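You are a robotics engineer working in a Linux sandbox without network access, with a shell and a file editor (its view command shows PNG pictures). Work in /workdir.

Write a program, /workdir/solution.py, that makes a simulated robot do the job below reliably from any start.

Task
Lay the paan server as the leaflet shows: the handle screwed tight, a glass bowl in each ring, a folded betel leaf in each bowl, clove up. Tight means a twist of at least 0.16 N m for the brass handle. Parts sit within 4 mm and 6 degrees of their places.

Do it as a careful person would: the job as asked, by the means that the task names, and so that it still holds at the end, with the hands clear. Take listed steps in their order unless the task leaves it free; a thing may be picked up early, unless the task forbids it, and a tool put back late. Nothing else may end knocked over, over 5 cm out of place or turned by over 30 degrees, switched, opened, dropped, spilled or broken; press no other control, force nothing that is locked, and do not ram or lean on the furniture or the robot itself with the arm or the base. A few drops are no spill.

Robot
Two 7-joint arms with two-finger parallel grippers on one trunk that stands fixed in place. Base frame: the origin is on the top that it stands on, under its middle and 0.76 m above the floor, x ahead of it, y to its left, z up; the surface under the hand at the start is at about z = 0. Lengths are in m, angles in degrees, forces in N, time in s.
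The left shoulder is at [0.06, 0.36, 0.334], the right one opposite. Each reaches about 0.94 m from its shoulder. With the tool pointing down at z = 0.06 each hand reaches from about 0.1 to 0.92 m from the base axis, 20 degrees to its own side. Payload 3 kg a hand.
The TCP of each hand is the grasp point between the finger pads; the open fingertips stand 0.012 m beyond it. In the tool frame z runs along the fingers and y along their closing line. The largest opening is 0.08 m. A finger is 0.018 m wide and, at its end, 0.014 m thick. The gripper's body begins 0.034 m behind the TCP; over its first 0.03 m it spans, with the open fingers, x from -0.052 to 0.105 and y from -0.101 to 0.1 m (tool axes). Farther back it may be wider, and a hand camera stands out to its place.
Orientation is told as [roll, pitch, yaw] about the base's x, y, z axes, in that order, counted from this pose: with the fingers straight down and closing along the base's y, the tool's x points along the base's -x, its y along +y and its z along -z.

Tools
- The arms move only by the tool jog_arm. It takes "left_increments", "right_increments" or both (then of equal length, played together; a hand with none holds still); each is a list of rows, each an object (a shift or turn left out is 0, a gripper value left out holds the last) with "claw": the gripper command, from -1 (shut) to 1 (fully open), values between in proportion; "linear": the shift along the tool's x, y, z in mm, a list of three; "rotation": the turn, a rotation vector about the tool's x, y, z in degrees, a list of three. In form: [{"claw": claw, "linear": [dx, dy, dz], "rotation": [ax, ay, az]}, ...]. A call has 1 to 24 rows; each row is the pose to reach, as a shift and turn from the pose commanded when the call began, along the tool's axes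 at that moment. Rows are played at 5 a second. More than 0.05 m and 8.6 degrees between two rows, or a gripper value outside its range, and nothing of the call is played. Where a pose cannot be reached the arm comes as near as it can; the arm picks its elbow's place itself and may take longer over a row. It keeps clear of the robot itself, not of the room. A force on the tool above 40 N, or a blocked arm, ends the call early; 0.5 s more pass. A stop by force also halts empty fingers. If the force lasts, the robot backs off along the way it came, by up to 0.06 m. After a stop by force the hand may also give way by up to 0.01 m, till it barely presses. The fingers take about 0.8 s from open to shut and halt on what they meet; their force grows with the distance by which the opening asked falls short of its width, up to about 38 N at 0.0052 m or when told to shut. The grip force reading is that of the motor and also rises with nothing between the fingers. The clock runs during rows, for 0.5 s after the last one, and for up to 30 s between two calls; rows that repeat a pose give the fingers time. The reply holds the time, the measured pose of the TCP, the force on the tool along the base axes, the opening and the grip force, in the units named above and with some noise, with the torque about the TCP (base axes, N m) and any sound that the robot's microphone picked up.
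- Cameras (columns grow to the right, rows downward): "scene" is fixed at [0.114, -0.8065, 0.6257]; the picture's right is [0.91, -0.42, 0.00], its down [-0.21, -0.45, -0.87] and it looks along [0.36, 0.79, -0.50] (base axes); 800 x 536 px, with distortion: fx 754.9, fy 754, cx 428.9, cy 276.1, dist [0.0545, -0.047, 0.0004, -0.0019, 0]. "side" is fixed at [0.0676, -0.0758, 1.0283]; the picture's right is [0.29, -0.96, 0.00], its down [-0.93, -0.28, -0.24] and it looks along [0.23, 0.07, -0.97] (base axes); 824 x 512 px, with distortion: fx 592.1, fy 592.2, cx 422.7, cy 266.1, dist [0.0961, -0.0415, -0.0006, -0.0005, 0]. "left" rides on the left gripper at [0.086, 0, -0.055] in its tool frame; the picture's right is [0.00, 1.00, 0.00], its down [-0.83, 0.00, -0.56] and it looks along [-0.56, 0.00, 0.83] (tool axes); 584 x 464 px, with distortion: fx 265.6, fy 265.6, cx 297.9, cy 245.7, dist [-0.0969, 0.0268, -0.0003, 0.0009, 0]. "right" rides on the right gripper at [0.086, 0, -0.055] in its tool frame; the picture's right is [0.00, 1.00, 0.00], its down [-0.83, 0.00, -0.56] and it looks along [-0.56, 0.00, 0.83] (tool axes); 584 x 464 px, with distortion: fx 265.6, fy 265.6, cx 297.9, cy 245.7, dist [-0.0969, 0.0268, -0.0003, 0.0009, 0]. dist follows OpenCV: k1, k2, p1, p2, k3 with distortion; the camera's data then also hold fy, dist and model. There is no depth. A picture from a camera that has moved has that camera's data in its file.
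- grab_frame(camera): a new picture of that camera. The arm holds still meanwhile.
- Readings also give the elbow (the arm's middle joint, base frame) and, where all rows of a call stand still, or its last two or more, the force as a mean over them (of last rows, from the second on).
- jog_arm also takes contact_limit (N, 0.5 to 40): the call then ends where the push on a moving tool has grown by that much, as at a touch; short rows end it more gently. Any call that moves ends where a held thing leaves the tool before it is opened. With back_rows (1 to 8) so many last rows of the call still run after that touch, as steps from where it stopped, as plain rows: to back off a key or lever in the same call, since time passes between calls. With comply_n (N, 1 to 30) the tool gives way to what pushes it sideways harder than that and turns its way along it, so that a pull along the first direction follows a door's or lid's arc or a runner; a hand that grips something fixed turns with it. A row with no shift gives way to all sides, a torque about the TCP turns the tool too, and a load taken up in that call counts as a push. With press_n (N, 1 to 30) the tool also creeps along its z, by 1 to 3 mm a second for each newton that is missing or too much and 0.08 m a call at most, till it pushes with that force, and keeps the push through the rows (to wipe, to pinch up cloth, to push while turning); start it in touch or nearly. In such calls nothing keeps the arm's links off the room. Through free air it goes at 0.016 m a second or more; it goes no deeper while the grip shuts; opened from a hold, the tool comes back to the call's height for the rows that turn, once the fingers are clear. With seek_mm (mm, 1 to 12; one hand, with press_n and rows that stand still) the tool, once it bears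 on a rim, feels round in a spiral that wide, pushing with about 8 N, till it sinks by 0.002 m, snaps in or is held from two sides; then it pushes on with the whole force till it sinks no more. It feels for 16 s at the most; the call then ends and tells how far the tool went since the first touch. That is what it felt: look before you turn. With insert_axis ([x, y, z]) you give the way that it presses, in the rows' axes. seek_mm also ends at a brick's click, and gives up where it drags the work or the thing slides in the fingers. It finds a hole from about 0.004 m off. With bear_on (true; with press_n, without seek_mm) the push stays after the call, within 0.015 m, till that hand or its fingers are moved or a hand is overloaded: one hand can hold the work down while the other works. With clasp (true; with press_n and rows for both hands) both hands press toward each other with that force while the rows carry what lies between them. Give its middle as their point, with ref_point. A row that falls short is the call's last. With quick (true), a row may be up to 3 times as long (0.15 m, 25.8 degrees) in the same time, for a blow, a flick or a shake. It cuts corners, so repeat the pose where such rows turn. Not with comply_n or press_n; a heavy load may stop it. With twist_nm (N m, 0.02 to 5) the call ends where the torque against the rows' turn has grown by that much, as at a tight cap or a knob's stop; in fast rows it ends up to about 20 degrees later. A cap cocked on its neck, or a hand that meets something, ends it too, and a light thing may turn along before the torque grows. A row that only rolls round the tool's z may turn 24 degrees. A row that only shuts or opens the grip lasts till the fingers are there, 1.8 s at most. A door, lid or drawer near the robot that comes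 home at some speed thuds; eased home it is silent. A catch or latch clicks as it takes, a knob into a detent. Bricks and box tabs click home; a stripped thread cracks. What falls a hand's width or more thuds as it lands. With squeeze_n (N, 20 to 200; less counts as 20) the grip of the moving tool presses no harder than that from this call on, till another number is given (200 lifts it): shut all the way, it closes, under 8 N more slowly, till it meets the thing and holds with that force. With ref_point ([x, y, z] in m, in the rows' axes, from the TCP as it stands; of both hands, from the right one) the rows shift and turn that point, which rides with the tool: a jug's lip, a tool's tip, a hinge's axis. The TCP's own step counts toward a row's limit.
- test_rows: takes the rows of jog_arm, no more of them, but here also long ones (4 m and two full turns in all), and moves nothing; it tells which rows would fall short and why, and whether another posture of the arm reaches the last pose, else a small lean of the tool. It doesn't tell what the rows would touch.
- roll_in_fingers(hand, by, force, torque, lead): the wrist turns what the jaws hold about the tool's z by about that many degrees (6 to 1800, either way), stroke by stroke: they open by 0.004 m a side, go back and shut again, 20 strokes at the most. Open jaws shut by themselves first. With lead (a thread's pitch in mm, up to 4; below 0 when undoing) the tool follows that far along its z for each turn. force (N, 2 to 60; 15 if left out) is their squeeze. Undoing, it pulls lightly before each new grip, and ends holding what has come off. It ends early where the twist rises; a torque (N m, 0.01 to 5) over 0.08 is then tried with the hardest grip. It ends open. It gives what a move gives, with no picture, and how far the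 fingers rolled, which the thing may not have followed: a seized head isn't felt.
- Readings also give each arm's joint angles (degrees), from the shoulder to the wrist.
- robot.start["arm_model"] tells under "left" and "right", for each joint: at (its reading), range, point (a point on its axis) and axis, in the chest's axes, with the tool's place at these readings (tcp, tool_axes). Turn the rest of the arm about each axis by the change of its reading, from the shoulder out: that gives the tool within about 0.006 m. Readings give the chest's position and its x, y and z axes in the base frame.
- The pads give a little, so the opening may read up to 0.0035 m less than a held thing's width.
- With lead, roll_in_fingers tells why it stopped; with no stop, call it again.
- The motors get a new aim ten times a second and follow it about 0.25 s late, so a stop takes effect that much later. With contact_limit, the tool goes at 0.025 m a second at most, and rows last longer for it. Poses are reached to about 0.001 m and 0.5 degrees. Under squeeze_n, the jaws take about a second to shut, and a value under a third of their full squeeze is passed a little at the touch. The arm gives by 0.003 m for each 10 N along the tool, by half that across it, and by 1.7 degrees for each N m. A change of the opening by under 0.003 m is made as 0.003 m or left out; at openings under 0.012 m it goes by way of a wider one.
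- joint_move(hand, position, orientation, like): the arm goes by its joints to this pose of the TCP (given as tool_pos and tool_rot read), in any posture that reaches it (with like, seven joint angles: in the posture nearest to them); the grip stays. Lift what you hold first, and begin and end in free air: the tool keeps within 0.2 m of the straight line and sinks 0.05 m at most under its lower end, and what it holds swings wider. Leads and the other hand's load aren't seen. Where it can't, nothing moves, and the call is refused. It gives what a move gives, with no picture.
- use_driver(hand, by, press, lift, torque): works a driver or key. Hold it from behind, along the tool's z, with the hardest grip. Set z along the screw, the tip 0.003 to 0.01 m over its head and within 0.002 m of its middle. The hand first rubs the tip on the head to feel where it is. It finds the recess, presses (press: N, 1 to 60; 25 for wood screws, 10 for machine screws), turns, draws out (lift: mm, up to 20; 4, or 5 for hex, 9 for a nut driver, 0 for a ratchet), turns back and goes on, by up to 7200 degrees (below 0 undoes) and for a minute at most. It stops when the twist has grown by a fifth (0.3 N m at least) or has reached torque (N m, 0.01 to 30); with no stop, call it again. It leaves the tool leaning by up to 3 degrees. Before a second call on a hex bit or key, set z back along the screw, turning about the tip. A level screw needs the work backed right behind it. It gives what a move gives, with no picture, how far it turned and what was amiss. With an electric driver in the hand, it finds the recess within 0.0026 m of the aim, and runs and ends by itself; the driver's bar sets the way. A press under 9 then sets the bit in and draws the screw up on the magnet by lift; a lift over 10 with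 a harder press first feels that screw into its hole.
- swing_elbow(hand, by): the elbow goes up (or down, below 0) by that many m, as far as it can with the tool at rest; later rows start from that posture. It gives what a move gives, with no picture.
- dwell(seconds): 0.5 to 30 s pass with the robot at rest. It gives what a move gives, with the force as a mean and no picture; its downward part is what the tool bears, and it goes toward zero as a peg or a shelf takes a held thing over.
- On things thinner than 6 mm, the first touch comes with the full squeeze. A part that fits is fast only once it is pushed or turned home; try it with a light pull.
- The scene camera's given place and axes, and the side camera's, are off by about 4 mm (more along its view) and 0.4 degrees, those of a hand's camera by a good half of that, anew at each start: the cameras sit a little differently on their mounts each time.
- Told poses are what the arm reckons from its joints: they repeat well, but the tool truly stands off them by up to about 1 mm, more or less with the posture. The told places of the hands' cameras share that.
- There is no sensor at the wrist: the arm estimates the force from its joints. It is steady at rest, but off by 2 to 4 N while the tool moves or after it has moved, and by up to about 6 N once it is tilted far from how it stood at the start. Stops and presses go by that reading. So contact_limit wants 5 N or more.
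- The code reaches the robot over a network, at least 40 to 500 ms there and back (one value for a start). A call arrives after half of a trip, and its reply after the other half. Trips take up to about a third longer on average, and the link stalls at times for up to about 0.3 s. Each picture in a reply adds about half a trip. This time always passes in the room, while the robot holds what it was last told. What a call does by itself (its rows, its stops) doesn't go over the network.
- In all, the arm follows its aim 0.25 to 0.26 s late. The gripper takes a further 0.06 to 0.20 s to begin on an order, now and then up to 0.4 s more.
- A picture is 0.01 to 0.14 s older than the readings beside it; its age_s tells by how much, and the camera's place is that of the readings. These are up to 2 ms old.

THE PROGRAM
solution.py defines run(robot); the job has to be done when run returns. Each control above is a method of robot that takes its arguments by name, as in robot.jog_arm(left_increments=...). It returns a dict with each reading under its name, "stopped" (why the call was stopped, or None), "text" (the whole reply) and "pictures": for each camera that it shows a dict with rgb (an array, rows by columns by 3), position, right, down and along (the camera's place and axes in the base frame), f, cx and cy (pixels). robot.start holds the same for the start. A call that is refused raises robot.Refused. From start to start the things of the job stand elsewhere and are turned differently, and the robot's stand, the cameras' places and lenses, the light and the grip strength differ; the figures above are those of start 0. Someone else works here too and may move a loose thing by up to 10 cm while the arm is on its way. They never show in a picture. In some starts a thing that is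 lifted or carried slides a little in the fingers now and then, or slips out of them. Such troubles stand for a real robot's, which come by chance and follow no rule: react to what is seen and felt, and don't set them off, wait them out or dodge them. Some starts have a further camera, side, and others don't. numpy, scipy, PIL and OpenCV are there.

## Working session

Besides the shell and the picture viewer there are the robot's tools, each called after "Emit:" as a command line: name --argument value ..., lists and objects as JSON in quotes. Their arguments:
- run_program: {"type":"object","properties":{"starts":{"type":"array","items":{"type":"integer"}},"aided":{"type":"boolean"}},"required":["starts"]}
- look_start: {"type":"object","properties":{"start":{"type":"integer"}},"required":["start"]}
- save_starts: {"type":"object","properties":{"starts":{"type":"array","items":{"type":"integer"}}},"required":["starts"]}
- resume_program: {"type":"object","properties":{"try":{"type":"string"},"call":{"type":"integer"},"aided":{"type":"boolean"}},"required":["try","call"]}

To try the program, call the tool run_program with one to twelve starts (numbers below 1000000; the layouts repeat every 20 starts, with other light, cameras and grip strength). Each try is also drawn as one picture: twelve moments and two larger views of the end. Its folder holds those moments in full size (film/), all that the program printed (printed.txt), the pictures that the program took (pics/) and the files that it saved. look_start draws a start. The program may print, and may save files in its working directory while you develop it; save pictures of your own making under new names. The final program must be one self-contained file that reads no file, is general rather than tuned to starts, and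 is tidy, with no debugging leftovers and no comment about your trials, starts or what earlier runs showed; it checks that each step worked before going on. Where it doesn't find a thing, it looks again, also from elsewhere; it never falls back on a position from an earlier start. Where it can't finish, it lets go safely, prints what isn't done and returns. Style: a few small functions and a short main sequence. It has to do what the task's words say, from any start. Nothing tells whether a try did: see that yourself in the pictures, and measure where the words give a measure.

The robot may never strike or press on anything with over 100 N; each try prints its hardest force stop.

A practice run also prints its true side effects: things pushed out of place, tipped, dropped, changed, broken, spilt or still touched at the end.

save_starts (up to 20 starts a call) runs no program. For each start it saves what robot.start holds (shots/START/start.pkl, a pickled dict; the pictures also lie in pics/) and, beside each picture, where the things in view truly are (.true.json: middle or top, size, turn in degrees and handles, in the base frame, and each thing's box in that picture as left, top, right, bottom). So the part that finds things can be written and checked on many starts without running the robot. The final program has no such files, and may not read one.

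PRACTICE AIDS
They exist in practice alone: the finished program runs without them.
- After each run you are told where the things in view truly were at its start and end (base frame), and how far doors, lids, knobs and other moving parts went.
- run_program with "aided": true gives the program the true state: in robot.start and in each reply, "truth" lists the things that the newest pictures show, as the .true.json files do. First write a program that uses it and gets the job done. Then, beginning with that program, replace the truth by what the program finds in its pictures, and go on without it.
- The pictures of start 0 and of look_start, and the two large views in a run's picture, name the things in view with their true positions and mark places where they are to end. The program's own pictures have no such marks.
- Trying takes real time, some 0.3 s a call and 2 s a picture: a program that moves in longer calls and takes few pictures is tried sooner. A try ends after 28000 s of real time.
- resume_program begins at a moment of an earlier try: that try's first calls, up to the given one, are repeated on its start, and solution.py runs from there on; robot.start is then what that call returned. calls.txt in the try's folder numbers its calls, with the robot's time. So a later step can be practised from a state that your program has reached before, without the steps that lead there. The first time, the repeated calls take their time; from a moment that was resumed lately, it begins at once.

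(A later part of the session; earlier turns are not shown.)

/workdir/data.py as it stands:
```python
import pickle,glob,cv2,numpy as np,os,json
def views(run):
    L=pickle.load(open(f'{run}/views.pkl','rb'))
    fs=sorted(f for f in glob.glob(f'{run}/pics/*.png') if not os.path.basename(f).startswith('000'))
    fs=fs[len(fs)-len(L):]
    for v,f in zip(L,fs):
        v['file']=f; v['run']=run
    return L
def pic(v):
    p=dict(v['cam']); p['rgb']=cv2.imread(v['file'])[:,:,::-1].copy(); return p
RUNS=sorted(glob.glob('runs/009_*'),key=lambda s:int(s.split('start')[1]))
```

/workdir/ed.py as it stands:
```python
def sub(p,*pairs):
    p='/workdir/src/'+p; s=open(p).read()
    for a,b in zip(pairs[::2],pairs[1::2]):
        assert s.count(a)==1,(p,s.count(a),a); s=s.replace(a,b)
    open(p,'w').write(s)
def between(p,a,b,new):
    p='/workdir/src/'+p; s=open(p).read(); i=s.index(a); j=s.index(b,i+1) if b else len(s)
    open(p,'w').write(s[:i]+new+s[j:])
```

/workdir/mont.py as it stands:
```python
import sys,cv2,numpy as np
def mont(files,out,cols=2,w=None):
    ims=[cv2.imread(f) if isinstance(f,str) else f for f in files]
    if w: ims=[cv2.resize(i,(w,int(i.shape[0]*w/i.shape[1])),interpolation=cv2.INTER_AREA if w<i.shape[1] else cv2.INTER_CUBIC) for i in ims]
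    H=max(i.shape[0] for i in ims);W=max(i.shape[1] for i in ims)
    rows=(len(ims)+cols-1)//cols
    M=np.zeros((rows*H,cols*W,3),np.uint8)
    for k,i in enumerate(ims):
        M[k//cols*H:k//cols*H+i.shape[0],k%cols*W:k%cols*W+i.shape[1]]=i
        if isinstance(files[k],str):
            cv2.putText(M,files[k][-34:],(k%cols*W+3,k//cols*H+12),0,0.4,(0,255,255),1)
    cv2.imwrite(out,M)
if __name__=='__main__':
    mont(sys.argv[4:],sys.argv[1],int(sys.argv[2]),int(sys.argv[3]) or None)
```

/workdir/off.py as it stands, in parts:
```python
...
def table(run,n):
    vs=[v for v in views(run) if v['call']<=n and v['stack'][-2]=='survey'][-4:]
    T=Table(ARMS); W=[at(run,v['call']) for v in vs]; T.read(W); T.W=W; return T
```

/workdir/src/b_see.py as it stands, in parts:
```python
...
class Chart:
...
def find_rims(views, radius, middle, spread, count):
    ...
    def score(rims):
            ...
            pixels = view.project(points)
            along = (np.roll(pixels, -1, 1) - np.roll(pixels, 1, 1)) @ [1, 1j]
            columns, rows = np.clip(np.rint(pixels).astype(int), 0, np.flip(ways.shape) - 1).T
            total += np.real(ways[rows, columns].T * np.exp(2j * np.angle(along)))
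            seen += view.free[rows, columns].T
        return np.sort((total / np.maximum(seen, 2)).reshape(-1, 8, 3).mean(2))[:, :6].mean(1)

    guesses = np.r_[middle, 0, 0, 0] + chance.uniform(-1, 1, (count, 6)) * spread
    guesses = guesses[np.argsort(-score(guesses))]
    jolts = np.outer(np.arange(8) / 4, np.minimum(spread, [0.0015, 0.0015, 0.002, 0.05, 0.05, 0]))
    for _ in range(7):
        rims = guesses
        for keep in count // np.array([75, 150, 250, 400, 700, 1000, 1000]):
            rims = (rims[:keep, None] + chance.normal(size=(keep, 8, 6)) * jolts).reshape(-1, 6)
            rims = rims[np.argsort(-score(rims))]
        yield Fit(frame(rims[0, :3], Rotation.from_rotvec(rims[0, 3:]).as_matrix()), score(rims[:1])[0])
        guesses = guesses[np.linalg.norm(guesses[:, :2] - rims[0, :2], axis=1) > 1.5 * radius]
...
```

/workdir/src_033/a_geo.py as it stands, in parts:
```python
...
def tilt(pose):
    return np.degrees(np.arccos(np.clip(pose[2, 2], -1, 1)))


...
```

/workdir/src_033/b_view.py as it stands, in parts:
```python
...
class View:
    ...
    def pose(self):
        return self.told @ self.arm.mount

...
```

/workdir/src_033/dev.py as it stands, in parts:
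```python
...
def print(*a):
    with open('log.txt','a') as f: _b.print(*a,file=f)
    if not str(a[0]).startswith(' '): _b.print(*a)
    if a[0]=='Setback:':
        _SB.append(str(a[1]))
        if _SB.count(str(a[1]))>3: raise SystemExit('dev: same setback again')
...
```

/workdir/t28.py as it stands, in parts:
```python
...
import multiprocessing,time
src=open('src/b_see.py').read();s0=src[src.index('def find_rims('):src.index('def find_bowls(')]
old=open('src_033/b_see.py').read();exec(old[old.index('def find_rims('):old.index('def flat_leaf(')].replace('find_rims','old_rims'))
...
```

Emit:
run_program --starts '[112,113,114,115,116,117,118,119,120,121,122,123]'

```text
start 112: the program ran to its end; ended at 688 s after 391 calls; force stops 0; side effects: none; picture: runs/035_start112/film.png
truly, at the start (base frame, m): paan server middle [0.32, 0.054, 0.016], turned -89.0 degrees; glass serving bowl middle [0.237, 0.25, 0.035], turned -90.0 degrees; folded betel leaf middle [0.181, -0.143, 0.015], turned -122.0 degrees; glass serving bowl middle [0.355, 0.25, 0.035], turned -50.0 degrees; folded betel leaf middle [0.264, -0.117, 0.02], turned 109.0 degrees; glass serving bowl middle [0.473, 0.25, 0.035], turned -10.0 degrees; folded betel leaf middle [0.347, -0.141, 0.02], turned -135.0 degrees; brass handle middle [0.47, -0.138, 0.071], turned -90.0 degrees; lid middle [0.6, -0.38, 0.093], turned -102.0 degrees; honey jar middle [0.6, -0.38, 0.048], turned -102.0 degrees; leaflet middle [0.645, 0.037, 0.133], turned -89.0 degrees; steel cup of rock sugar middle [0.47, -0.255, 0.02], turned -90.0 degrees; steel cup of cardamom pods middle [0.415, -0.335, 0.02], turned -90.0 degrees; lid middle [0.56, -0.55, 0.059], turned -12.0 degrees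; steel cup of fennel seeds middle [0.38, -0.25, 0.02], turned -90.0 degrees; food box middle [0.56, -0.55, 0.03], turned -12.0 degrees
truly, at the end (base frame, m): paan server middle [0.32, 0.054, 0.016], turned -89.0 degrees; glass serving bowl middle [0.289, -0.002, 0.043], turned -132.0 degrees; folded betel leaf middle [0.289, 0.105, 0.033], turned -90.0 degrees; glass serving bowl middle [0.384, 0.054, 0.043], turned -64.0 degrees; folded betel leaf middle [0.38, 0.056, 0.033], turned 151.0 degrees; glass serving bowl middle [0.288, 0.109, 0.043], turned 6.0 degrees; folded betel leaf middle [0.288, -0.007, 0.033], turned -89.0 degrees; brass handle middle [0.32, 0.054, 0.082], turned -57.0 degrees; side plate middle [0.31, -0.535, 0.01], turned -90.0 degrees; napkin middle [0.31, 0.685, 0.002], its own corners [[0.233, 0.753, 0.001], [0.232, 0.747, 0.002], [0.237, 0.748, 0.003], [0.239, 0.75, 0.004]], 27% lying open; lid middle [0.56, -0.55, 0.059], turned -12.0 degrees; fresh betel leaf middle [0.399, 0.494, 0.005], its own corners [[0.341, 0.511, 0.004], [0.356, 0.452, 0.006], [0.412, 0.462, 0.005], [0.395, 0.529, 0.004]], 100% lying open; steel thali middle [0.37, 0.46, 0.012], turned -90.0 degrees; fresh betel leaf middle [0.321, 0.455, 0.005], its own corners [[0.297, 0.398, 0.004], [0.355, 0.404, 0.005], [0.324, 0.52, 0.004], [0.321, 0.52, 0.004]], 100% lying open; food box middle [0.56, -0.55, 0.03], turned -12.0 degrees; fresh betel leaf middle [0.397, 0.416, 0.005], its own corners [[0.359, 0.455, 0.005], [0.345, 0.406, 0.006], [0.402, 0.39, 0.005], [0.416, 0.437, 0.004]], 100% lying open
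Setback: the leaf is not in the fingers
The server is laid.
END calls 391 pics 65 clock 687.8 real 673

start 113: the program did not end by itself; ended at 48 s after 42 calls; force stops 0; side effects: none; picture: runs/035_start113/film.png
truly, at the start (base frame, m): paan server middle [0.255, 0.005, 0.016], turned -90.0 degrees; glass serving bowl middle [0.187, 0.2, 0.035], turned -90.0 degrees; folded betel leaf middle [0.14, -0.244, 0.018], turned 49.0 degrees; glass serving bowl middle [0.305, 0.2, 0.035], turned -50.0 degrees; folded betel leaf middle [0.433, -0.048, 0.012], turned 155.0 degrees; glass serving bowl middle [0.423, 0.2, 0.035], turned -10.0 degrees; folded betel leaf middle [0.329, -0.189, 0.02], turned 29.0 degrees; brass handle middle [0.405, -0.185, 0.071], turned -90.0 degrees; lid middle [0.55, -0.43, 0.093], turned -102.0 degrees; leaflet middle [0.603, -0.031, 0.133], turned -90.0 degrees; honey jar middle [0.55, -0.43, 0.048], turned -102.0 degrees; steel cup of rock sugar middle [0.42, -0.305, 0.02], turned -90.0 degrees; lid middle [0.51, -0.6, 0.059], turned -12.0 degrees; steel cup of cardamom pods middle [0.365, -0.385, 0.02], turned -90.0 degrees; food box middle [0.51, -0.6, 0.03], turned -12.0 degrees; steel cup of fennel seeds middle [0.33, -0.3, 0.02], turned -90.0 degrees
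truly, at the end (base frame, m): paan server middle [0.255, 0.005, 0.016], turned -90.0 degrees; glass serving bowl middle [0.187, 0.2, 0.035], turned -90.0 degrees; folded betel leaf middle [0.14, -0.244, 0.018], turned 49.0 degrees; glass serving bowl middle [0.305, 0.2, 0.035], turned -50.0 degrees; folded betel leaf middle [0.433, -0.048, 0.012], turned 155.0 degrees; glass serving bowl middle [0.423, 0.2, 0.035], turned -10.0 degrees; folded betel leaf middle [0.329, -0.189, 0.02], turned 29.0 degrees; brass handle middle [0.405, -0.185, 0.071], turned -90.0 degrees; leaf board middle [0.29, -0.185, 0.01], turned -90.0 degrees; bowl board middle [0.305, 0.2, 0.004], turned -90.0 degrees; steel cup of fennel seeds middle [0.33, -0.3, 0.02], turned -90.0 degrees; leaflet middle [0.603, -0.031, 0.133], turned -90.0 degrees; steel cup of rock sugar middle [0.42, -0.305, 0.02], turned -90.0 degrees; napkin middle [0.26, 0.635, 0.002], its own corners [[0.183, 0.703, 0.001], [0.182, 0.697, 0.002], [0.187, 0.698, 0.003], [0.189, 0.7, 0.004]], 27% lying open; water jug middle [0.59, 0.61, 0.105], turned -125.0 degrees; fresh betel leaf middle [0.349, 0.444, 0.005], its own corners [[0.291, 0.461, 0.004], [0.306, 0.402, 0.006], [0.362, 0.412, 0.005], [0.345, 0.479, 0.004]], 100% lying open

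start 114: the program ran to its end; ended at 799 s after 356 calls; force stops 0; side effects: none; picture: runs/035_start114/film.png
truly, at the start (base frame, m): paan server middle [0.255, 0.005, 0.016], turned -90.0 degrees; glass serving bowl middle [0.157, 0.201, 0.035], turned -5.0 degrees; folded betel leaf middle [0.194, -0.222, 0.02], turned -87.0 degrees; glass serving bowl middle [0.305, 0.2, 0.035], turned -50.0 degrees; folded betel leaf middle [0.263, -0.217, 0.02], turned 47.0 degrees; glass serving bowl middle [0.423, 0.2, 0.035], turned -10.0 degrees; folded betel leaf middle [0.334, -0.191, 0.02], turned 31.0 degrees; brass handle middle [0.41, -0.184, 0.071], turned -88.0 degrees; leaflet middle [0.602, -0.027, 0.133], turned -90.0 degrees; lid middle [0.55, -0.43, 0.093], turned -102.0 degrees; lid middle [0.51, -0.6, 0.059], turned -12.0 degrees; steel cup of cardamom pods middle [0.365, -0.385, 0.02], turned -90.0 degrees; honey jar middle [0.55, -0.43, 0.048], turned -102.0 degrees; food box middle [0.51, -0.6, 0.03], turned -12.0 degrees; leaf board middle [0.296, -0.188, 0.01], turned -88.0 degrees; steel cup of rock sugar middle [0.42, -0.305, 0.02], turned -90.0 degrees
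truly, at the end (base frame, m): paan server middle [0.255, 0.005, 0.016], turned -90.0 degrees; glass serving bowl middle [0.223, -0.05, 0.043], turned -82.0 degrees; folded betel leaf middle [0.222, 0.056, 0.033], turned -90.0 degrees; glass serving bowl middle [0.319, 0.004, 0.043], turned -64.0 degrees; folded betel leaf middle [0.322, 0.007, 0.033], turned 30.0 degrees; glass serving bowl middle [0.224, 0.061, 0.043], turned -70.0 degrees; folded betel leaf middle [0.228, -0.047, 0.033], turned 30.0 degrees; brass handle middle [0.255, 0.005, 0.082], turned -37.0 degrees; lid middle [0.51, -0.6, 0.059], turned -12.0 degrees; side plate middle [0.26, -0.585, 0.01], turned -90.0 degrees; napkin middle [0.26, 0.635, 0.002], its own corners [[0.183, 0.703, 0.001], [0.182, 0.697, 0.002], [0.187, 0.698, 0.003], [0.189, 0.7, 0.004]], 27% lying open; food box middle [0.51, -0.6, 0.03], turned -12.0 degrees; lid middle [0.55, -0.43, 0.093], turned -102.0 degrees; fresh betel leaf middle [0.349, 0.444, 0.005], its own corners [[0.291, 0.461, 0.004], [0.306, 0.402, 0.006], [0.362, 0.412, 0.005], [0.345, 0.479, 0.004]], 100% lying open; steel thali middle [0.32, 0.41, 0.012], turned -90.0 degrees; steel cup of cardamom pods middle [0.365, -0.385, 0.02], turned -90.0 degrees
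Setback: the left hand did not get there (out of reach)
The server is laid.
END calls 356 pics 62 clock 798.4 real 751

start 115: the program ran to its end; ended at 507 s after 259 calls; force stops 0; side effects: none; picture: runs/035_start115/film.png
truly, at the start (base frame, m): paan server middle [0.305, 0.005, 0.016], turned -90.0 degrees; glass serving bowl middle [0.237, 0.2, 0.035], turned -90.0 degrees; folded betel leaf middle [0.218, -0.174, 0.02], turned 69.0 degrees; glass serving bowl middle [0.355, 0.2, 0.035], turned -50.0 degrees; folded betel leaf middle [0.322, -0.156, 0.02], turned -60.0 degrees; glass serving bowl middle [0.473, 0.2, 0.035], turned -10.0 degrees; folded betel leaf middle [0.49, -0.131, 0.02], turned 104.0 degrees; brass handle middle [0.475, -0.182, 0.071], turned -88.0 degrees; lid middle [0.6, -0.43, 0.093], turned -102.0 degrees; steel cup of cardamom pods middle [0.415, -0.385, 0.02], turned -90.0 degrees; steel cup of rock sugar middle [0.47, -0.305, 0.02], turned -90.0 degrees; leaflet middle [0.653, -0.045, 0.133], turned -91.0 degrees; steel cup of fennel seeds middle [0.38, -0.3, 0.02], turned -90.0 degrees; honey jar middle [0.6, -0.43, 0.048], turned -102.0 degrees; leaf board middle [0.36, -0.187, 0.01], turned -88.0 degrees; lid middle [0.56, -0.6, 0.059], turned -12.0 degrees
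truly, at the end (base frame, m): paan server middle [0.305, 0.005, 0.016], turned -90.0 degrees; glass serving bowl middle [0.273, -0.05, 0.043], turned -135.0 degrees; folded betel leaf middle [0.27, 0.062, 0.033], turned 150.0 degrees; glass serving bowl middle [0.369, 0.005, 0.043], turned -64.0 degrees; folded betel leaf middle [0.368, 0.0, 0.033], turned -90.0 degrees; glass serving bowl middle [0.274, 0.059, 0.043], turned 3.0 degrees; folded betel leaf middle [0.269, -0.047, 0.033], turned 150.0 degrees; brass handle middle [0.305, 0.005, 0.082], turned -58.0 degrees; side plate middle [0.31, -0.585, 0.01], turned -90.0 degrees; napkin middle [0.31, 0.635, 0.002], its own corners [[0.233, 0.703, 0.001], [0.232, 0.697, 0.002], [0.237, 0.698, 0.003], [0.239, 0.7, 0.004]], 27% lying open; lid middle [0.56, -0.6, 0.059], turned -12.0 degrees; fresh betel leaf middle [0.399, 0.444, 0.005], its own corners [[0.341, 0.461, 0.004], [0.356, 0.402, 0.006], [0.412, 0.412, 0.005], [0.395, 0.479, 0.004]], 100% lying open; food box middle [0.56, -0.6, 0.03], turned -12.0 degrees; water jug middle [0.64, 0.61, 0.105], turned -125.0 degrees; steel thali middle [0.37, 0.41, 0.012], turned -90.0 degrees; lid middle [0.6, -0.43, 0.093], turned -102.0 degrees
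The server is laid.
END calls 259 pics 50 clock 507.2 real 496

start 116: the program ran to its end; ended at 688 s after 382 calls; force stops 0; side effects: none; picture: runs/035_start116/film.png
truly, at the start (base frame, m): paan server middle [0.316, 0.147, 0.016], turned -89.0 degrees; glass serving bowl middle [0.237, 0.35, 0.035], turned -90.0 degrees; folded betel leaf middle [0.246, -0.078, 0.02], turned 109.0 degrees; glass serving bowl middle [0.355, 0.35, 0.035], turned -50.0 degrees; folded betel leaf middle [0.319, -0.033, 0.02], turned -18.0 degrees; glass serving bowl middle [0.473, 0.35, 0.035], turned -10.0 degrees; folded betel leaf middle [0.394, -0.042, 0.02], turned 29.0 degrees; brass handle middle [0.47, -0.038, 0.071], turned -90.0 degrees; lid middle [0.6, -0.28, 0.093], turned -102.0 degrees; steel cup of rock sugar middle [0.47, -0.155, 0.02], turned -90.0 degrees; honey jar middle [0.6, -0.28, 0.048], turned -102.0 degrees; steel cup of fennel seeds middle [0.38, -0.15, 0.02], turned -90.0 degrees; steel cup of cardamom pods middle [0.415, -0.235, 0.02], turned -90.0 degrees; leaflet middle [0.651, 0.107, 0.133], turned -90.0 degrees; leaf board middle [0.355, -0.038, 0.01], turned -90.0 degrees; glass bowl middle [0.676, 0.4, 0.027], turned -4.0 degrees
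truly, at the end (base frame, m): paan server middle [0.316, 0.147, 0.016], turned -89.0 degrees; glass serving bowl middle [0.286, 0.091, 0.043], turned 179.0 degrees; folded betel leaf middle [0.278, 0.203, 0.033], turned 150.0 degrees; glass serving bowl middle [0.382, 0.148, 0.043], turned -67.0 degrees; folded betel leaf middle [0.383, 0.15, 0.033], turned 31.0 degrees; glass serving bowl middle [0.283, 0.201, 0.043], turned -41.0 degrees; folded betel leaf middle [0.291, 0.093, 0.033], turned 30.0 degrees; brass handle middle [0.316, 0.147, 0.082], turned -71.0 degrees; fresh betel leaf middle [0.399, 0.594, 0.005], its own corners [[0.341, 0.611, 0.004], [0.356, 0.552, 0.006], [0.412, 0.562, 0.005], [0.395, 0.629, 0.004]], 100% lying open; steel thali middle [0.37, 0.56, 0.012], turned -90.0 degrees; fresh betel leaf middle [0.321, 0.555, 0.005], its own corners [[0.297, 0.498, 0.004], [0.355, 0.504, 0.005], [0.324, 0.62, 0.004], [0.321, 0.62, 0.004]], 100% lying open; fresh betel leaf middle [0.397, 0.516, 0.005], its own corners [[0.359, 0.555, 0.005], [0.345, 0.506, 0.006], [0.402, 0.49, 0.005], [0.416, 0.537, 0.004]], 100% lying open; napkin middle [0.31, 0.785, 0.002], its own corners [[0.233, 0.853, 0.001], [0.232, 0.847, 0.002], [0.237, 0.848, 0.003], [0.239, 0.85, 0.004]], 27% lying open; side plate middle [0.31, -0.435, 0.01], turned -90.0 degrees; lid middle [0.56, -0.45, 0.059], turned -12.0 degrees; steel tumbler middle [0.615, 0.515, 0.049], turned -90.0 degrees
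Setback: the right hand did not get there (stopped in row 5 (right hand): the held thing left the tool; the commanded pose is now the measured one)
Setback: the handle is not in the fingers
The server is laid.
END calls 382 pics 66 clock 687.6 real 700

start 117: the program ran to its end; ended at 558 s after 269 calls; force stops 0; side effects: none; picture: runs/035_start117/film.png
truly, at the start (base frame, m): paan server middle [0.31, -0.046, 0.016], turned -90.0 degrees; glass serving bowl middle [0.237, 0.15, 0.035], turned -90.0 degrees; folded betel leaf middle [0.245, -0.28, 0.02], turned 56.0 degrees; glass serving bowl middle [0.355, 0.15, 0.035], turned -50.0 degrees; folded betel leaf middle [0.319, -0.233, 0.02], turned -18.0 degrees; glass serving bowl middle [0.473, 0.15, 0.035], turned -10.0 degrees; folded betel leaf middle [0.419, -0.246, 0.02], turned 90.0 degrees; brass handle middle [0.47, -0.238, 0.071], turned -90.0 degrees; leaflet middle [0.651, -0.086, 0.133], turned -90.0 degrees; side plate middle [0.31, -0.635, 0.01], turned -90.0 degrees; steel cup of cardamom pods middle [0.415, -0.435, 0.02], turned -90.0 degrees; lid middle [0.6, -0.48, 0.093], turned -102.0 degrees; lid middle [0.56, -0.65, 0.059], turned -12.0 degrees; food box middle [0.56, -0.65, 0.03], turned -12.0 degrees; steel cup of fennel seeds middle [0.38, -0.35, 0.02], turned -90.0 degrees; honey jar middle [0.6, -0.48, 0.048], turned -102.0 degrees
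truly, at the end (base frame, m): paan server middle [0.309, -0.046, 0.016], turned -90.0 degrees; glass serving bowl middle [0.278, -0.101, 0.043], turned -91.0 degrees; folded betel leaf middle [0.281, 0.011, 0.034], turned 29.0 degrees; glass serving bowl middle [0.372, -0.045, 0.043], turned -65.0 degrees; folded betel leaf middle [0.377, -0.043, 0.033], turned 29.0 degrees; glass serving bowl middle [0.277, 0.011, 0.044], turned -38.0 degrees; folded betel leaf middle [0.281, -0.099, 0.033], turned 30.0 degrees; brass handle middle [0.309, -0.046, 0.082], turned -59.0 degrees; side plate middle [0.31, -0.635, 0.01], turned -90.0 degrees; napkin middle [0.31, 0.585, 0.002], its own corners [[0.233, 0.653, 0.001], [0.232, 0.647, 0.002], [0.237, 0.648, 0.003], [0.239, 0.65, 0.004]], 27% lying open; lid middle [0.56, -0.65, 0.059], turned -12.0 degrees; lid middle [0.6, -0.48, 0.093], turned -102.0 degrees; steel cup of cardamom pods middle [0.415, -0.435, 0.02], turned -90.0 degrees; food box middle [0.56, -0.65, 0.03], turned -12.0 degrees; water jug middle [0.64, 0.56, 0.105], turned -125.0 degrees; fresh betel leaf middle [0.399, 0.394, 0.005], its own corners [[0.341, 0.411, 0.004], [0.356, 0.352, 0.006], [0.412, 0.362, 0.005], [0.395, 0.429, 0.004]], 100% lying open
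The server is laid.
END calls 269 pics 50 clock 558.1 real 551

start 118: the program ran to its end; ended at 526 s after 269 calls; force stops 0; side effects: none; picture: runs/035_start118/film.png
truly, at the start (base frame, m): paan server middle [0.305, 0.005, 0.016], turned -90.0 degrees; glass serving bowl middle [0.237, 0.2, 0.035], turned -90.0 degrees; folded betel leaf middle [0.201, -0.187, 0.02], turned -109.0 degrees; glass serving bowl middle [0.355, 0.2, 0.035], turned -50.0 degrees; folded betel leaf middle [0.307, -0.185, 0.02], turned -15.0 degrees; glass serving bowl middle [0.473, 0.2, 0.035], turned -10.0 degrees; folded betel leaf middle [0.398, -0.184, 0.02], turned -154.0 degrees; brass handle middle [0.458, -0.183, 0.071], turned -87.0 degrees; lid middle [0.6, -0.43, 0.093], turned -102.0 degrees; leaflet middle [0.641, -0.048, 0.133], turned -90.0 degrees; honey jar middle [0.6, -0.43, 0.048], turned -102.0 degrees; lid middle [0.56, -0.6, 0.059], turned -12.0 degrees; steel cup of cardamom pods middle [0.415, -0.385, 0.02], turned -90.0 degrees; steel cup of rock sugar middle [0.47, -0.305, 0.02], turned -90.0 degrees; food box middle [0.56, -0.6, 0.03], turned -12.0 degrees; steel cup of fennel seeds middle [0.38, -0.3, 0.02], turned -90.0 degrees
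truly, at the end (base frame, m): paan server middle [0.305, 0.005, 0.016], turned -90.0 degrees; glass serving bowl middle [0.275, -0.049, 0.043], turned -138.0 degrees; folded betel leaf middle [0.275, 0.054, 0.033], turned -91.0 degrees; glass serving bowl middle [0.367, 0.003, 0.043], turned -64.0 degrees; folded betel leaf middle [0.372, 0.006, 0.033], turned 29.0 degrees; glass serving bowl middle [0.274, 0.059, 0.043], turned 5.0 degrees; folded betel leaf middle [0.271, -0.048, 0.033], turned 150.0 degrees; brass handle middle [0.305, 0.005, 0.082], turned -51.0 degrees; side plate middle [0.31, -0.585, 0.01], turned -90.0 degrees; lid middle [0.56, -0.6, 0.059], turned -12.0 degrees; fresh betel leaf middle [0.399, 0.444, 0.005], its own corners [[0.341, 0.461, 0.004], [0.356, 0.402, 0.006], [0.412, 0.412, 0.005], [0.395, 0.479, 0.004]], 100% lying open; food box middle [0.56, -0.6, 0.03], turned -12.0 degrees; steel thali middle [0.37, 0.41, 0.012], turned -90.0 degrees; lid middle [0.6, -0.43, 0.093], turned -102.0 degrees; fresh betel leaf middle [0.321, 0.405, 0.005], its own corners [[0.297, 0.348, 0.004], [0.355, 0.354, 0.005], [0.324, 0.47, 0.004], [0.321, 0.47, 0.004]], 100% lying open; steel cup of cardamom pods middle [0.415, -0.385, 0.02], turned -90.0 degrees
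The server is laid.
END calls 269 pics 50 clock 525.8 real 534

start 119: the program ran to its end; ended at 579 s after 311 calls; force stops 0; side effects: none; picture: runs/035_start119/film.png
truly, at the start (base frame, m): paan server middle [0.305, 0.105, 0.016], turned -90.0 degrees; glass serving bowl middle [0.237, 0.3, 0.035], turned -90.0 degrees; folded betel leaf middle [0.207, -0.123, 0.02], turned -171.0 degrees; glass serving bowl middle [0.355, 0.3, 0.035], turned -50.0 degrees; folded betel leaf middle [0.312, -0.053, 0.02], turned -160.0 degrees; glass serving bowl middle [0.485, 0.264, 0.035], turned 92.0 degrees; folded betel leaf middle [0.405, -0.067, 0.02], turned 177.0 degrees; brass handle middle [0.466, -0.08, 0.071], turned -89.0 degrees; leaflet middle [0.643, 0.07, 0.133], turned -90.0 degrees; lid middle [0.6, -0.33, 0.093], turned -102.0 degrees; glass bowl middle [0.684, 0.347, 0.027], turned -3.0 degrees; folded betel leaf piece middle [0.679, 0.347, 0.011], its own corners [[0.671, 0.335, 0.011], [0.67, 0.336, 0.014], [0.692, 0.359, 0.017], [0.695, 0.358, 0.016]], 52% lying open; honey jar middle [0.6, -0.33, 0.048], turned -102.0 degrees; pale betel leaf piece middle [0.692, 0.335, 0.005], its own corners [[0.684, 0.331, 0.005], [0.684, 0.334, 0.005], [0.698, 0.339, 0.005], [0.7, 0.337, 0.006]], 100% lying open; dark betel leaf piece middle [0.686, 0.348, 0.006], its own corners [[0.676, 0.33, 0.006], [0.665, 0.343, 0.006], [0.691, 0.364, 0.006], [0.705, 0.343, 0.007]], 100% lying open; rolled betel leaf piece middle [0.679, 0.366, 0.011], its own corners [[0.666, 0.358, 0.007], [0.664, 0.36, 0.009], [0.688, 0.378, 0.017], [0.691, 0.375, 0.013]], 37% lying open
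truly, at the end (base frame, m): paan server middle [0.305, 0.105, 0.016], turned -90.0 degrees; glass serving bowl middle [0.273, 0.048, 0.043], turned -170.0 degrees; folded betel leaf middle [0.273, 0.156, 0.033], turned -89.0 degrees; glass serving bowl middle [0.367, 0.105, 0.043], turned -65.0 degrees; folded betel leaf middle [0.363, 0.107, 0.033], turned 150.0 degrees; glass serving bowl middle [0.273, 0.161, 0.043], turned 105.0 degrees; folded betel leaf middle [0.268, 0.052, 0.033], turned 150.0 degrees; brass handle middle [0.305, 0.105, 0.082], turned -59.0 degrees; fresh betel leaf middle [0.399, 0.544, 0.005], its own corners [[0.341, 0.561, 0.004], [0.356, 0.502, 0.006], [0.412, 0.512, 0.005], [0.395, 0.579, 0.004]], 100% lying open; steel thali middle [0.37, 0.51, 0.012], turned -90.0 degrees; fresh betel leaf middle [0.321, 0.505, 0.005], its own corners [[0.297, 0.448, 0.004], [0.355, 0.454, 0.005], [0.324, 0.57, 0.004], [0.321, 0.57, 0.004]], 100% lying open; side plate middle [0.31, -0.485, 0.01], turned -90.0 degrees; fresh betel leaf middle [0.397, 0.466, 0.005], its own corners [[0.359, 0.505, 0.005], [0.345, 0.456, 0.006], [0.402, 0.44, 0.005], [0.416, 0.487, 0.004]], 100% lying open; lid middle [0.56, -0.5, 0.059], turned -12.0 degrees; food box middle [0.56, -0.5, 0.03], turned -12.0 degrees
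Setback: the leaf is not where it was expected
The server is laid.
END calls 311 pics 59 clock 578.9 real 592

start 120: the program ran to its end; ended at 659 s after 294 calls; force stops 0; side effects: none; picture: runs/035_start120/film.png
truly, at the start (base frame, m): paan server middle [0.305, 0.005, 0.016], turned -90.0 degrees; glass serving bowl middle [0.237, 0.2, 0.035], turned -90.0 degrees; folded betel leaf middle [0.273, -0.147, 0.02], turned 110.0 degrees; glass serving bowl middle [0.355, 0.2, 0.035], turned -50.0 degrees; folded betel leaf middle [0.344, -0.209, 0.02], turned 120.0 degrees; glass serving bowl middle [0.473, 0.2, 0.035], turned -10.0 degrees; folded betel leaf middle [0.456, -0.121, 0.015], turned 156.0 degrees; brass handle middle [0.47, -0.188, 0.071], turned -90.0 degrees; leaflet middle [0.649, -0.016, 0.133], turned -88.0 degrees; lid middle [0.6, -0.43, 0.093], turned -102.0 degrees; steel cup of rock sugar middle [0.47, -0.305, 0.02], turned -90.0 degrees; steel cup of cardamom pods middle [0.415, -0.385, 0.02], turned -90.0 degrees; steel cup of fennel seeds middle [0.38, -0.3, 0.02], turned -90.0 degrees; glass bowl middle [0.696, 0.261, 0.027], turned 2.0 degrees; honey jar middle [0.6, -0.43, 0.048], turned -102.0 degrees; folded betel leaf piece middle [0.691, 0.261, 0.011], its own corners [[0.685, 0.247, 0.011], [0.684, 0.248, 0.014], [0.703, 0.273, 0.017], [0.707, 0.273, 0.016]], 51% lying open
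truly, at the end (base frame, m): paan server middle [0.305, 0.005, 0.016], turned -90.0 degrees; glass serving bowl middle [0.271, -0.05, 0.043], turned -134.0 degrees; folded betel leaf middle [0.268, 0.061, 0.033], turned 150.0 degrees; glass serving bowl middle [0.368, 0.003, 0.043], turned -63.0 degrees; folded betel leaf middle [0.363, 0.007, 0.033], turned 149.0 degrees; glass serving bowl middle [0.273, 0.057, 0.043], turned 4.0 degrees; folded betel leaf middle [0.268, -0.047, 0.033], turned 150.0 degrees; brass handle middle [0.305, 0.005, 0.082], turned -57.0 degrees; side plate middle [0.31, -0.585, 0.01], turned -90.0 degrees; napkin middle [0.31, 0.635, 0.002], its own corners [[0.233, 0.703, 0.001], [0.232, 0.697, 0.002], [0.237, 0.698, 0.003], [0.239, 0.7, 0.004]], 27% lying open; lid middle [0.56, -0.6, 0.059], turned -12.0 degrees; fresh betel leaf middle [0.399, 0.444, 0.005], its own corners [[0.341, 0.461, 0.004], [0.356, 0.402, 0.006], [0.412, 0.412, 0.005], [0.395, 0.479, 0.004]], 100% lying open; food box middle [0.56, -0.6, 0.03], turned -12.0 degrees; steel thali middle [0.37, 0.41, 0.012], turned -90.0 degrees; lid middle [0.6, -0.43, 0.093], turned -102.0 degrees; fresh betel leaf middle [0.321, 0.405, 0.005], its own corners [[0.297, 0.348, 0.004], [0.355, 0.354, 0.005], [0.325, 0.47, 0.004], [0.321, 0.47, 0.004]], 100% lying open
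The server is laid.
END calls 294 pics 55 clock 658.7 real 634

start 121: the program ran to its end; ended at 562 s after 300 calls; force stops 0; side effects: none; picture: runs/035_start121/film.png
truly, at the start (base frame, m): paan server middle [0.255, 0.005, 0.016], turned -90.0 degrees; glass serving bowl middle [0.187, 0.2, 0.035], turned -90.0 degrees; folded betel leaf middle [0.13, -0.153, 0.015], turned 174.0 degrees; glass serving bowl middle [0.305, 0.2, 0.035], turned -50.0 degrees; folded betel leaf middle [0.269, -0.183, 0.02], turned -18.0 degrees; glass serving bowl middle [0.423, 0.2, 0.035], turned -10.0 degrees; folded betel leaf middle [0.344, -0.192, 0.02], turned 29.0 degrees; brass handle middle [0.42, -0.188, 0.071], turned -90.0 degrees; leaflet middle [0.593, -0.03, 0.133], turned -90.0 degrees; lid middle [0.55, -0.43, 0.093], turned -102.0 degrees; steel cup of cardamom pods middle [0.365, -0.385, 0.02], turned -90.0 degrees; honey jar middle [0.55, -0.43, 0.048], turned -102.0 degrees; steel cup of rock sugar middle [0.42, -0.305, 0.02], turned -90.0 degrees; steel cup of fennel seeds middle [0.33, -0.3, 0.02], turned -90.0 degrees; lid middle [0.51, -0.6, 0.059], turned -12.0 degrees; glass bowl middle [0.623, 0.257, 0.027], turned -6.0 degrees
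truly, at the end (base frame, m): paan server middle [0.255, 0.005, 0.016], turned -90.0 degrees; glass serving bowl middle [0.222, -0.05, 0.043], turned -166.0 degrees; folded betel leaf middle [0.224, 0.058, 0.033], turned -91.0 degrees; glass serving bowl middle [0.319, 0.005, 0.043], turned -64.0 degrees; folded betel leaf middle [0.325, 0.007, 0.033], turned 29.0 degrees; glass serving bowl middle [0.225, 0.061, 0.043], turned -69.0 degrees; folded betel leaf middle [0.227, -0.047, 0.033], turned 30.0 degrees; brass handle middle [0.255, 0.005, 0.082], turned -50.0 degrees; lid middle [0.51, -0.6, 0.059], turned -12.0 degrees; side plate middle [0.26, -0.585, 0.01], turned -90.0 degrees; food box middle [0.51, -0.6, 0.03], turned -12.0 degrees; lid middle [0.55, -0.43, 0.093], turned -102.0 degrees; fresh betel leaf middle [0.349, 0.444, 0.005], its own corners [[0.291, 0.461, 0.004], [0.306, 0.402, 0.006], [0.362, 0.412, 0.005], [0.345, 0.479, 0.004]], 100% lying open; steel thali middle [0.32, 0.41, 0.012], turned -90.0 degrees; steel cup of cardamom pods middle [0.365, -0.385, 0.02], turned -90.0 degrees; honey jar middle [0.55, -0.43, 0.048], turned -102.0 degrees
The server is laid.
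END calls 300 pics 55 clock 562.0 real 578

start 122: the program ran to its end; ended at 552 s after 260 calls; force stops 0; side effects: none; picture: runs/035_start122/film.png
truly, at the start (base frame, m): paan server middle [0.255, 0.005, 0.016], turned -90.0 degrees; glass serving bowl middle [0.187, 0.2, 0.035], turned -90.0 degrees; folded betel leaf middle [0.179, -0.161, 0.02], turned 101.0 degrees; glass serving bowl middle [0.305, 0.2, 0.035], turned -50.0 degrees; folded betel leaf middle [0.335, -0.215, 0.02], turned 84.0 degrees; glass serving bowl middle [0.423, 0.2, 0.035], turned -10.0 degrees; folded betel leaf middle [0.359, -0.153, 0.02], turned -4.0 degrees; brass handle middle [0.42, -0.188, 0.071], turned -90.0 degrees; leaflet middle [0.595, -0.021, 0.133], turned -91.0 degrees; lid middle [0.55, -0.43, 0.093], turned -102.0 degrees; steel cup of cardamom pods middle [0.365, -0.385, 0.02], turned -90.0 degrees; honey jar middle [0.55, -0.43, 0.048], turned -102.0 degrees; steel cup of rock sugar middle [0.42, -0.305, 0.02], turned -90.0 degrees; steel cup of fennel seeds middle [0.33, -0.3, 0.02], turned -90.0 degrees; lid middle [0.51, -0.6, 0.059], turned -12.0 degrees; glass bowl middle [0.604, 0.259, 0.027], turned 0.0 degrees
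truly, at the end (base frame, m): paan server middle [0.255, 0.005, 0.016], turned -90.0 degrees; glass serving bowl middle [0.223, -0.05, 0.043], turned -166.0 degrees; folded betel leaf middle [0.22, 0.063, 0.034], turned 151.0 degrees; glass serving bowl middle [0.318, 0.003, 0.043], turned -69.0 degrees; folded betel leaf middle [0.314, 0.007, 0.033], turned 150.0 degrees; glass serving bowl middle [0.22, 0.061, 0.044], turned -72.0 degrees; folded betel leaf middle [0.228, -0.048, 0.033], turned 30.0 degrees; brass handle middle [0.255, 0.005, 0.082], turned -43.0 degrees; lid middle [0.51, -0.6, 0.059], turned -12.0 degrees; side plate middle [0.26, -0.585, 0.01], turned -90.0 degrees; napkin middle [0.26, 0.635, 0.002], its own corners [[0.183, 0.703, 0.001], [0.182, 0.697, 0.002], [0.187, 0.698, 0.003], [0.189, 0.7, 0.004]], 27% lying open; food box middle [0.51, -0.6, 0.03], turned -12.0 degrees; lid middle [0.55, -0.43, 0.093], turned -102.0 degrees; fresh betel leaf middle [0.349, 0.444, 0.005], its own corners [[0.291, 0.461, 0.004], [0.306, 0.402, 0.006], [0.362, 0.412, 0.005], [0.345, 0.479, 0.004]], 100% lying open; steel thali middle [0.32, 0.41, 0.012], turned -90.0 degrees; steel cup of cardamom pods middle [0.365, -0.385, 0.02], turned -90.0 degrees
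The server is laid.
END calls 260 pics 50 clock 551.5 real 542

start 123: the program ran to its end; ended at 564 s after 298 calls; force stops 0; side effects: none; picture: runs/035_start123/film.png
truly, at the start (base frame, m): paan server middle [0.305, 0.105, 0.016], turned -90.0 degrees; glass serving bowl middle [0.237, 0.3, 0.035], turned -90.0 degrees; folded betel leaf middle [0.214, -0.122, 0.02], turned 50.0 degrees; glass serving bowl middle [0.355, 0.3, 0.035], turned -50.0 degrees; folded betel leaf middle [0.322, -0.044, 0.02], turned 79.0 degrees; glass serving bowl middle [0.473, 0.3, 0.035], turned -10.0 degrees; folded betel leaf middle [0.507, -0.023, 0.016], turned -8.0 degrees; brass handle middle [0.47, -0.088, 0.071], turned -90.0 degrees; lid middle [0.6, -0.33, 0.093], turned -102.0 degrees; honey jar middle [0.6, -0.33, 0.048], turned -102.0 degrees; leaflet middle [0.648, 0.041, 0.133], turned -92.0 degrees; steel cup of rock sugar middle [0.47, -0.205, 0.02], turned -90.0 degrees; glass bowl middle [0.64, 0.348, 0.027], turned 20.0 degrees; folded betel leaf piece middle [0.635, 0.347, 0.011], its own corners [[0.633, 0.332, 0.011], [0.632, 0.333, 0.014], [0.643, 0.362, 0.017], [0.646, 0.363, 0.016]], 52% lying open; pale betel leaf piece middle [0.653, 0.34, 0.005], its own corners [[0.648, 0.335, 0.005], [0.647, 0.337, 0.005], [0.657, 0.347, 0.005], [0.66, 0.346, 0.006]], 100% lying open; rolled betel leaf piece middle [0.628, 0.363, 0.011], its own corners [[0.619, 0.351, 0.007], [0.617, 0.353, 0.009], [0.632, 0.378, 0.017], [0.636, 0.377, 0.013]], 38% lying open
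truly, at the end (base frame, m): paan server middle [0.305, 0.105, 0.016], turned -90.0 degrees; glass serving bowl middle [0.273, 0.051, 0.043], turned -167.0 degrees; folded betel leaf middle [0.277, 0.165, 0.033], turned 31.0 degrees; glass serving bowl middle [0.366, 0.103, 0.043], turned -67.0 degrees; folded betel leaf middle [0.373, 0.108, 0.034], turned 30.0 degrees; glass serving bowl middle [0.273, 0.16, 0.043], turned 6.0 degrees; folded betel leaf middle [0.277, 0.052, 0.033], turned 30.0 degrees; brass handle middle [0.305, 0.105, 0.082], turned -60.0 degrees; fresh betel leaf middle [0.399, 0.544, 0.005], its own corners [[0.341, 0.561, 0.004], [0.356, 0.502, 0.006], [0.412, 0.512, 0.005], [0.395, 0.579, 0.004]], 100% lying open; steel thali middle [0.37, 0.51, 0.012], turned -90.0 degrees; napkin middle [0.31, 0.735, 0.002], its own corners [[0.233, 0.803, 0.001], [0.232, 0.797, 0.002], [0.237, 0.798, 0.003], [0.239, 0.8, 0.004]], 27% lying open; fresh betel leaf middle [0.321, 0.505, 0.005], its own corners [[0.297, 0.448, 0.004], [0.355, 0.454, 0.005], [0.324, 0.57, 0.004], [0.321, 0.57, 0.004]], 100% lying open; side plate middle [0.31, -0.485, 0.01], turned -90.0 degrees; fresh betel leaf middle [0.397, 0.466, 0.005], its own corners [[0.359, 0.505, 0.005], [0.345, 0.456, 0.006], [0.402, 0.44, 0.005], [0.416, 0.487, 0.004]], 100% lying open; lid middle [0.56, -0.5, 0.059], turned -12.0 degrees; food box middle [0.56, -0.5, 0.03], turned -12.0 degrees
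The server is laid.
END calls 298 pics 55 clock 564.1 real 573
```

```bash
cd /workdir; ls runs/035_start113; cat runs/035_start113/printed.txt | tail -20; tail -8 runs/035_start113/calls.txt | cut -c1-200; cat runs/035_start113/log.txt | cut -c1-200 | tail; grep -h survey runs/035_*/log.txt | cut -c1-60
```

```text
calls.txt
film
film.png
fits.pkl
log.txt
pics
printed.txt
solution.py
views.pkl
35 41.2 s jog_arm
36 41.3 s grab_frame
37 41.7 s test_rows
38 44.4 s jog_arm
39 44.5 s grab_frame
40 44.8 s test_rows
41 47.6 s jog_arm
42 47.7 s grab_frame
 fit 22 calibrate l 5 m0.93 server [254   5   0] t0.0
 fit 42 calibrate r 5 m0.93 server [255   5  -1] t0.1
 survey 41 10.2s stand 0.551 cups 3 [('h', 472, -138, 8, 0),
 survey 250 9.5s stand 0.551 cups 3 [('h', 322, 55, 18, 0), 
 survey 39 10.6s stand 0.507 cups 3 [('h', 410, -184, 7, 0),
 survey 161 9.1s stand 0.507 cups 3 [('h', 255, 6, 18, 0), (
 survey 41 10.4s stand 0.557 cups 3 [('h', 475, -183, 8, 0),
 survey 39 10.2s stand 0.557 cups 3 [('h', 471, -39, 8, 0), 
 survey 69 8.3s stand 0.557 cups 3 [('h', 470, -40, 8, 0), (
 survey 39 10.6s stand 0.555 cups 2 [('h', 469, -239, 8, 0),
 survey 39 10.3s stand 0.547 cups 3 [('h', 458, -184, 8, 0),
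 survey 39 10.3s stand 0.548 cups 3 [('h', 466, -79, 9, 0), 
 survey 173 9.2s stand 0.548 cups 3 [('h', 305, 105, 20, 0),
 survey 40 10.7s stand 0.555 cups 3 [('h', 470, -190, 8, 0),
 survey 38 10.2s stand 0.497 cups 3 [('h', 420, -187, 8, 0),
 survey 40 10.6s stand 0.499 cups 3 [('h', 420, -188, 9, 0),
 survey 42 10.3s stand 0.553 cups 3 [('h', 471, -88, 7, 0), 
```

```bash
cd /workdir && cat > t29.py <<'E'
from off import *
import time,resource,faulthandler
faulthandler.dump_traceback_later(100,exit=True)
t=time.time()
T=table('runs/'+sys.argv[1],int(sys.argv[2]))
print(time.time()-t,resource.getrusage(resource.RUSAGE_SELF).ru_maxrss/1e3,[(p.kind.name[0],*np.round(p.pose[:3,3]*1000).astype(int).tolist(),round(tilt(p.pose))) for p in T.parts])
E
OMP_NUM_THREADS=1 timeout 200 python3 t29.py 035_start113 42 2>&1 | tail -20; OMP_NUM_THREADS=1 timeout 200 python3 t29.py 035_start114 42 2>&1 | tail -20
```

```text
10.531428337097168 831.596 [('h', 405, -186, 8, 0), ('l', 326, -191, 8, 0), ('l', 138, -241, 5, 26), ('l', 436, -51, 0, 0), ('b', 188, 200, 9, 0), ('b', 423, 200, 8, 0), ('b', 305, 200, 9, 0)]
9.73854112625122 831.932 [('h', 410, -184, 7, 0), ('l', 332, -192, 8, 0), ('l', 261, -220, 8, 0), ('l', 195, -218, 8, 0), ('b', 157, 201, 9, 0), ('b', 423, 199, 10, 0), ('b', 305, 200, 9, 0)]
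```

```bash
cd /workdir && python3 - <<'E'
from ed import *
sub('b_see.py',"guesses = guesses[np.argsort(-score(guesses))]","guesses = guesses[np.argsort(-np.hstack([score(some) for some in np.split(guesses, count // 1000)]))]")
E
OMP_NUM_THREADS=1 timeout 200 python3 t29.py 035_start113 42 2>&1 | tail -20; python3 -c "
from off import *
import resource
print(resource.getrusage(resource.RUSAGE_SELF).ru_maxrss/1e3)"; for s in 112 114 116 119; do echo == $s; grep -v "test:" runs/035_start$s/log.txt | grep -B6 -A3 Setback | cut -c1-230; done
```

```text
8.833141565322876 258.236 [('h', 405, -186, 8, 0), ('l', 326, -191, 8, 0), ('l', 138, -241, 5, 26), ('l', 436, -51, 0, 0), ('b', 188, 200, 9, 0), ('b', 423, 200, 8, 0), ('b', 305, 200, 9, 0)]
123.084
== 112
 grip 227 l 0.0045784 -> 0.0053 0.0 [ 0.2655 -0.1211  0.0393] [0.0, 0.1, -80.9] [-1.2, -1.3, -1.0]
 dwelt 228 0.0053 0.1
 grip 229 l 0.00885 -> 0.0085 0.0 [ 0.2655 -0.1211  0.0393] [0.0, 0.1, -80.9] [-1.2, -1.3, -0.8]
 grip 230 l 0.004559 -> 0.0045 0.1 [ 0.2655 -0.1211  0.0392] [0.0, 0.1, -80.9] [-1.1, -1.2, -1.0]
 dwelt 231 0.0045 0.0
 green 233 1379.0 0.21 leaf [ 266 -121   39] t0.0
Setback: the leaf is not in the fingers
 fit 250 find_bowls r 4 m0.89 bowl [388  54  16] t3.2
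 fit 250 find_bowls r 4 m0.85 bowl [385  54  15] t0.0
 fit 250 find_bowls r 4 m0.92 bowl [291  -2  16] t0.5
== 114
 fit 127 move_bowl r 1 m0.59 bowl [224  60  16] t0.0
 fit 134 check_server r 2 m0.62 server [255   5   0] t0.0
 fit 134 seat_bowls r 2 m0.99 bowl [223 -51  16] t0.0
 fit 134 seat_bowls r 2 m0.86 bowl [224  61  16] t0.0
 fit 134 seat_bowls r 2 m0.95 bowl [320   4  17] t0.0
   call 144 t 372.8 ['left hand out of reach, approached as far as the arm can: row 12 (row 12: the arm would meet the other arm; short by 0.006 m and 8.0 degrees)']
Setback: the left hand did not get there (out of reach)
 fit 161 find_bowls r 4 m0.92 bowl [223 -50  15] t0.6
 fit 161 find_bowls r 4 m0.92 bowl [223 -50  15] t0.0
 fit 161 find_bowls r 4 m0.88 bowl [318   4  15] t1.2
== 116
 survey 39 10.2s stand 0.557 cups 3 [('h', 471, -39, 8, 0), ('l', 391, -45, 8, 0), ('l', 316, -33, 8, 0), ('l', 248, -83, 8, 0), ('b', 238, 349, 9, 0), ('b', 474, 349, 9, 0), ('b', 356, 349, 9, 0)]
 fit 44 grasp r 1 m1.00 handle [470 -39   7] t0.4
 fit 44 grasp r 5 m1.00 handle [470 -39   8] t0.1
 fit 44 grasp r 1 m1.00 handle [470 -39   8] t0.1
 grip 47 r 0.0 -> 0.0271 39.9 [ 0.4705 -0.0389  0.1208] [-0.2, 0.1, 80.2] [-0.3, -1.0, -0.1]
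   stop 49 stopped in row 5 (right hand): the held thing left rows 5 from [0.4705, -0.0389, 0.1208] [-0.2, -1.0, 0.0] to [0.4695, -0.0388, 0.1504] [0.5, -0.7, 0.1] 0.0 31.3
Setback: the right hand did not get there (stopped in row 5 (right hand): the held thing left the tool; the commanded pose is now the measured one)
Setback: the handle is not in the fingers
 fit 69 find_bowls l 4 m1.00 bowl [238 350   9] t0.4
 fit 69 find_bowls l 4 m1.00 bowl [238 349   9] t0.0
 fit 69 find_bowls l 4 m0.96 bowl [475 350   8] t1.3
== 119
 fit 134 seat_bowls r 2 m0.90 bowl [273 162  17] t0.0
 fit 134 seat_bowls r 2 m0.96 bowl [367 105  17] t0.0
 clove 147 True yaw 69.1 leaf [ 211 -122    8] t0.0 f0.97
 fit 156 grasp r 1 m0.00 leaf [ 211 -122    8] t0.0
 fit 156 grasp r 3 m0.77 leaf [ 211 -122    8] t0.0
 fit 156 grasp r 1 m0.00 leaf [ 211 -122    8] t0.0
Setback: the leaf is not where it was expected
 fit 173 find_bowls l 4 m0.92 bowl [274 165  19] t3.6
 fit 173 find_bowls l 4 m0.81 bowl [273 162  17] t0.0
 fit 173 find_bowls l 4 m0.90 bowl [273  49  17] t0.4
```

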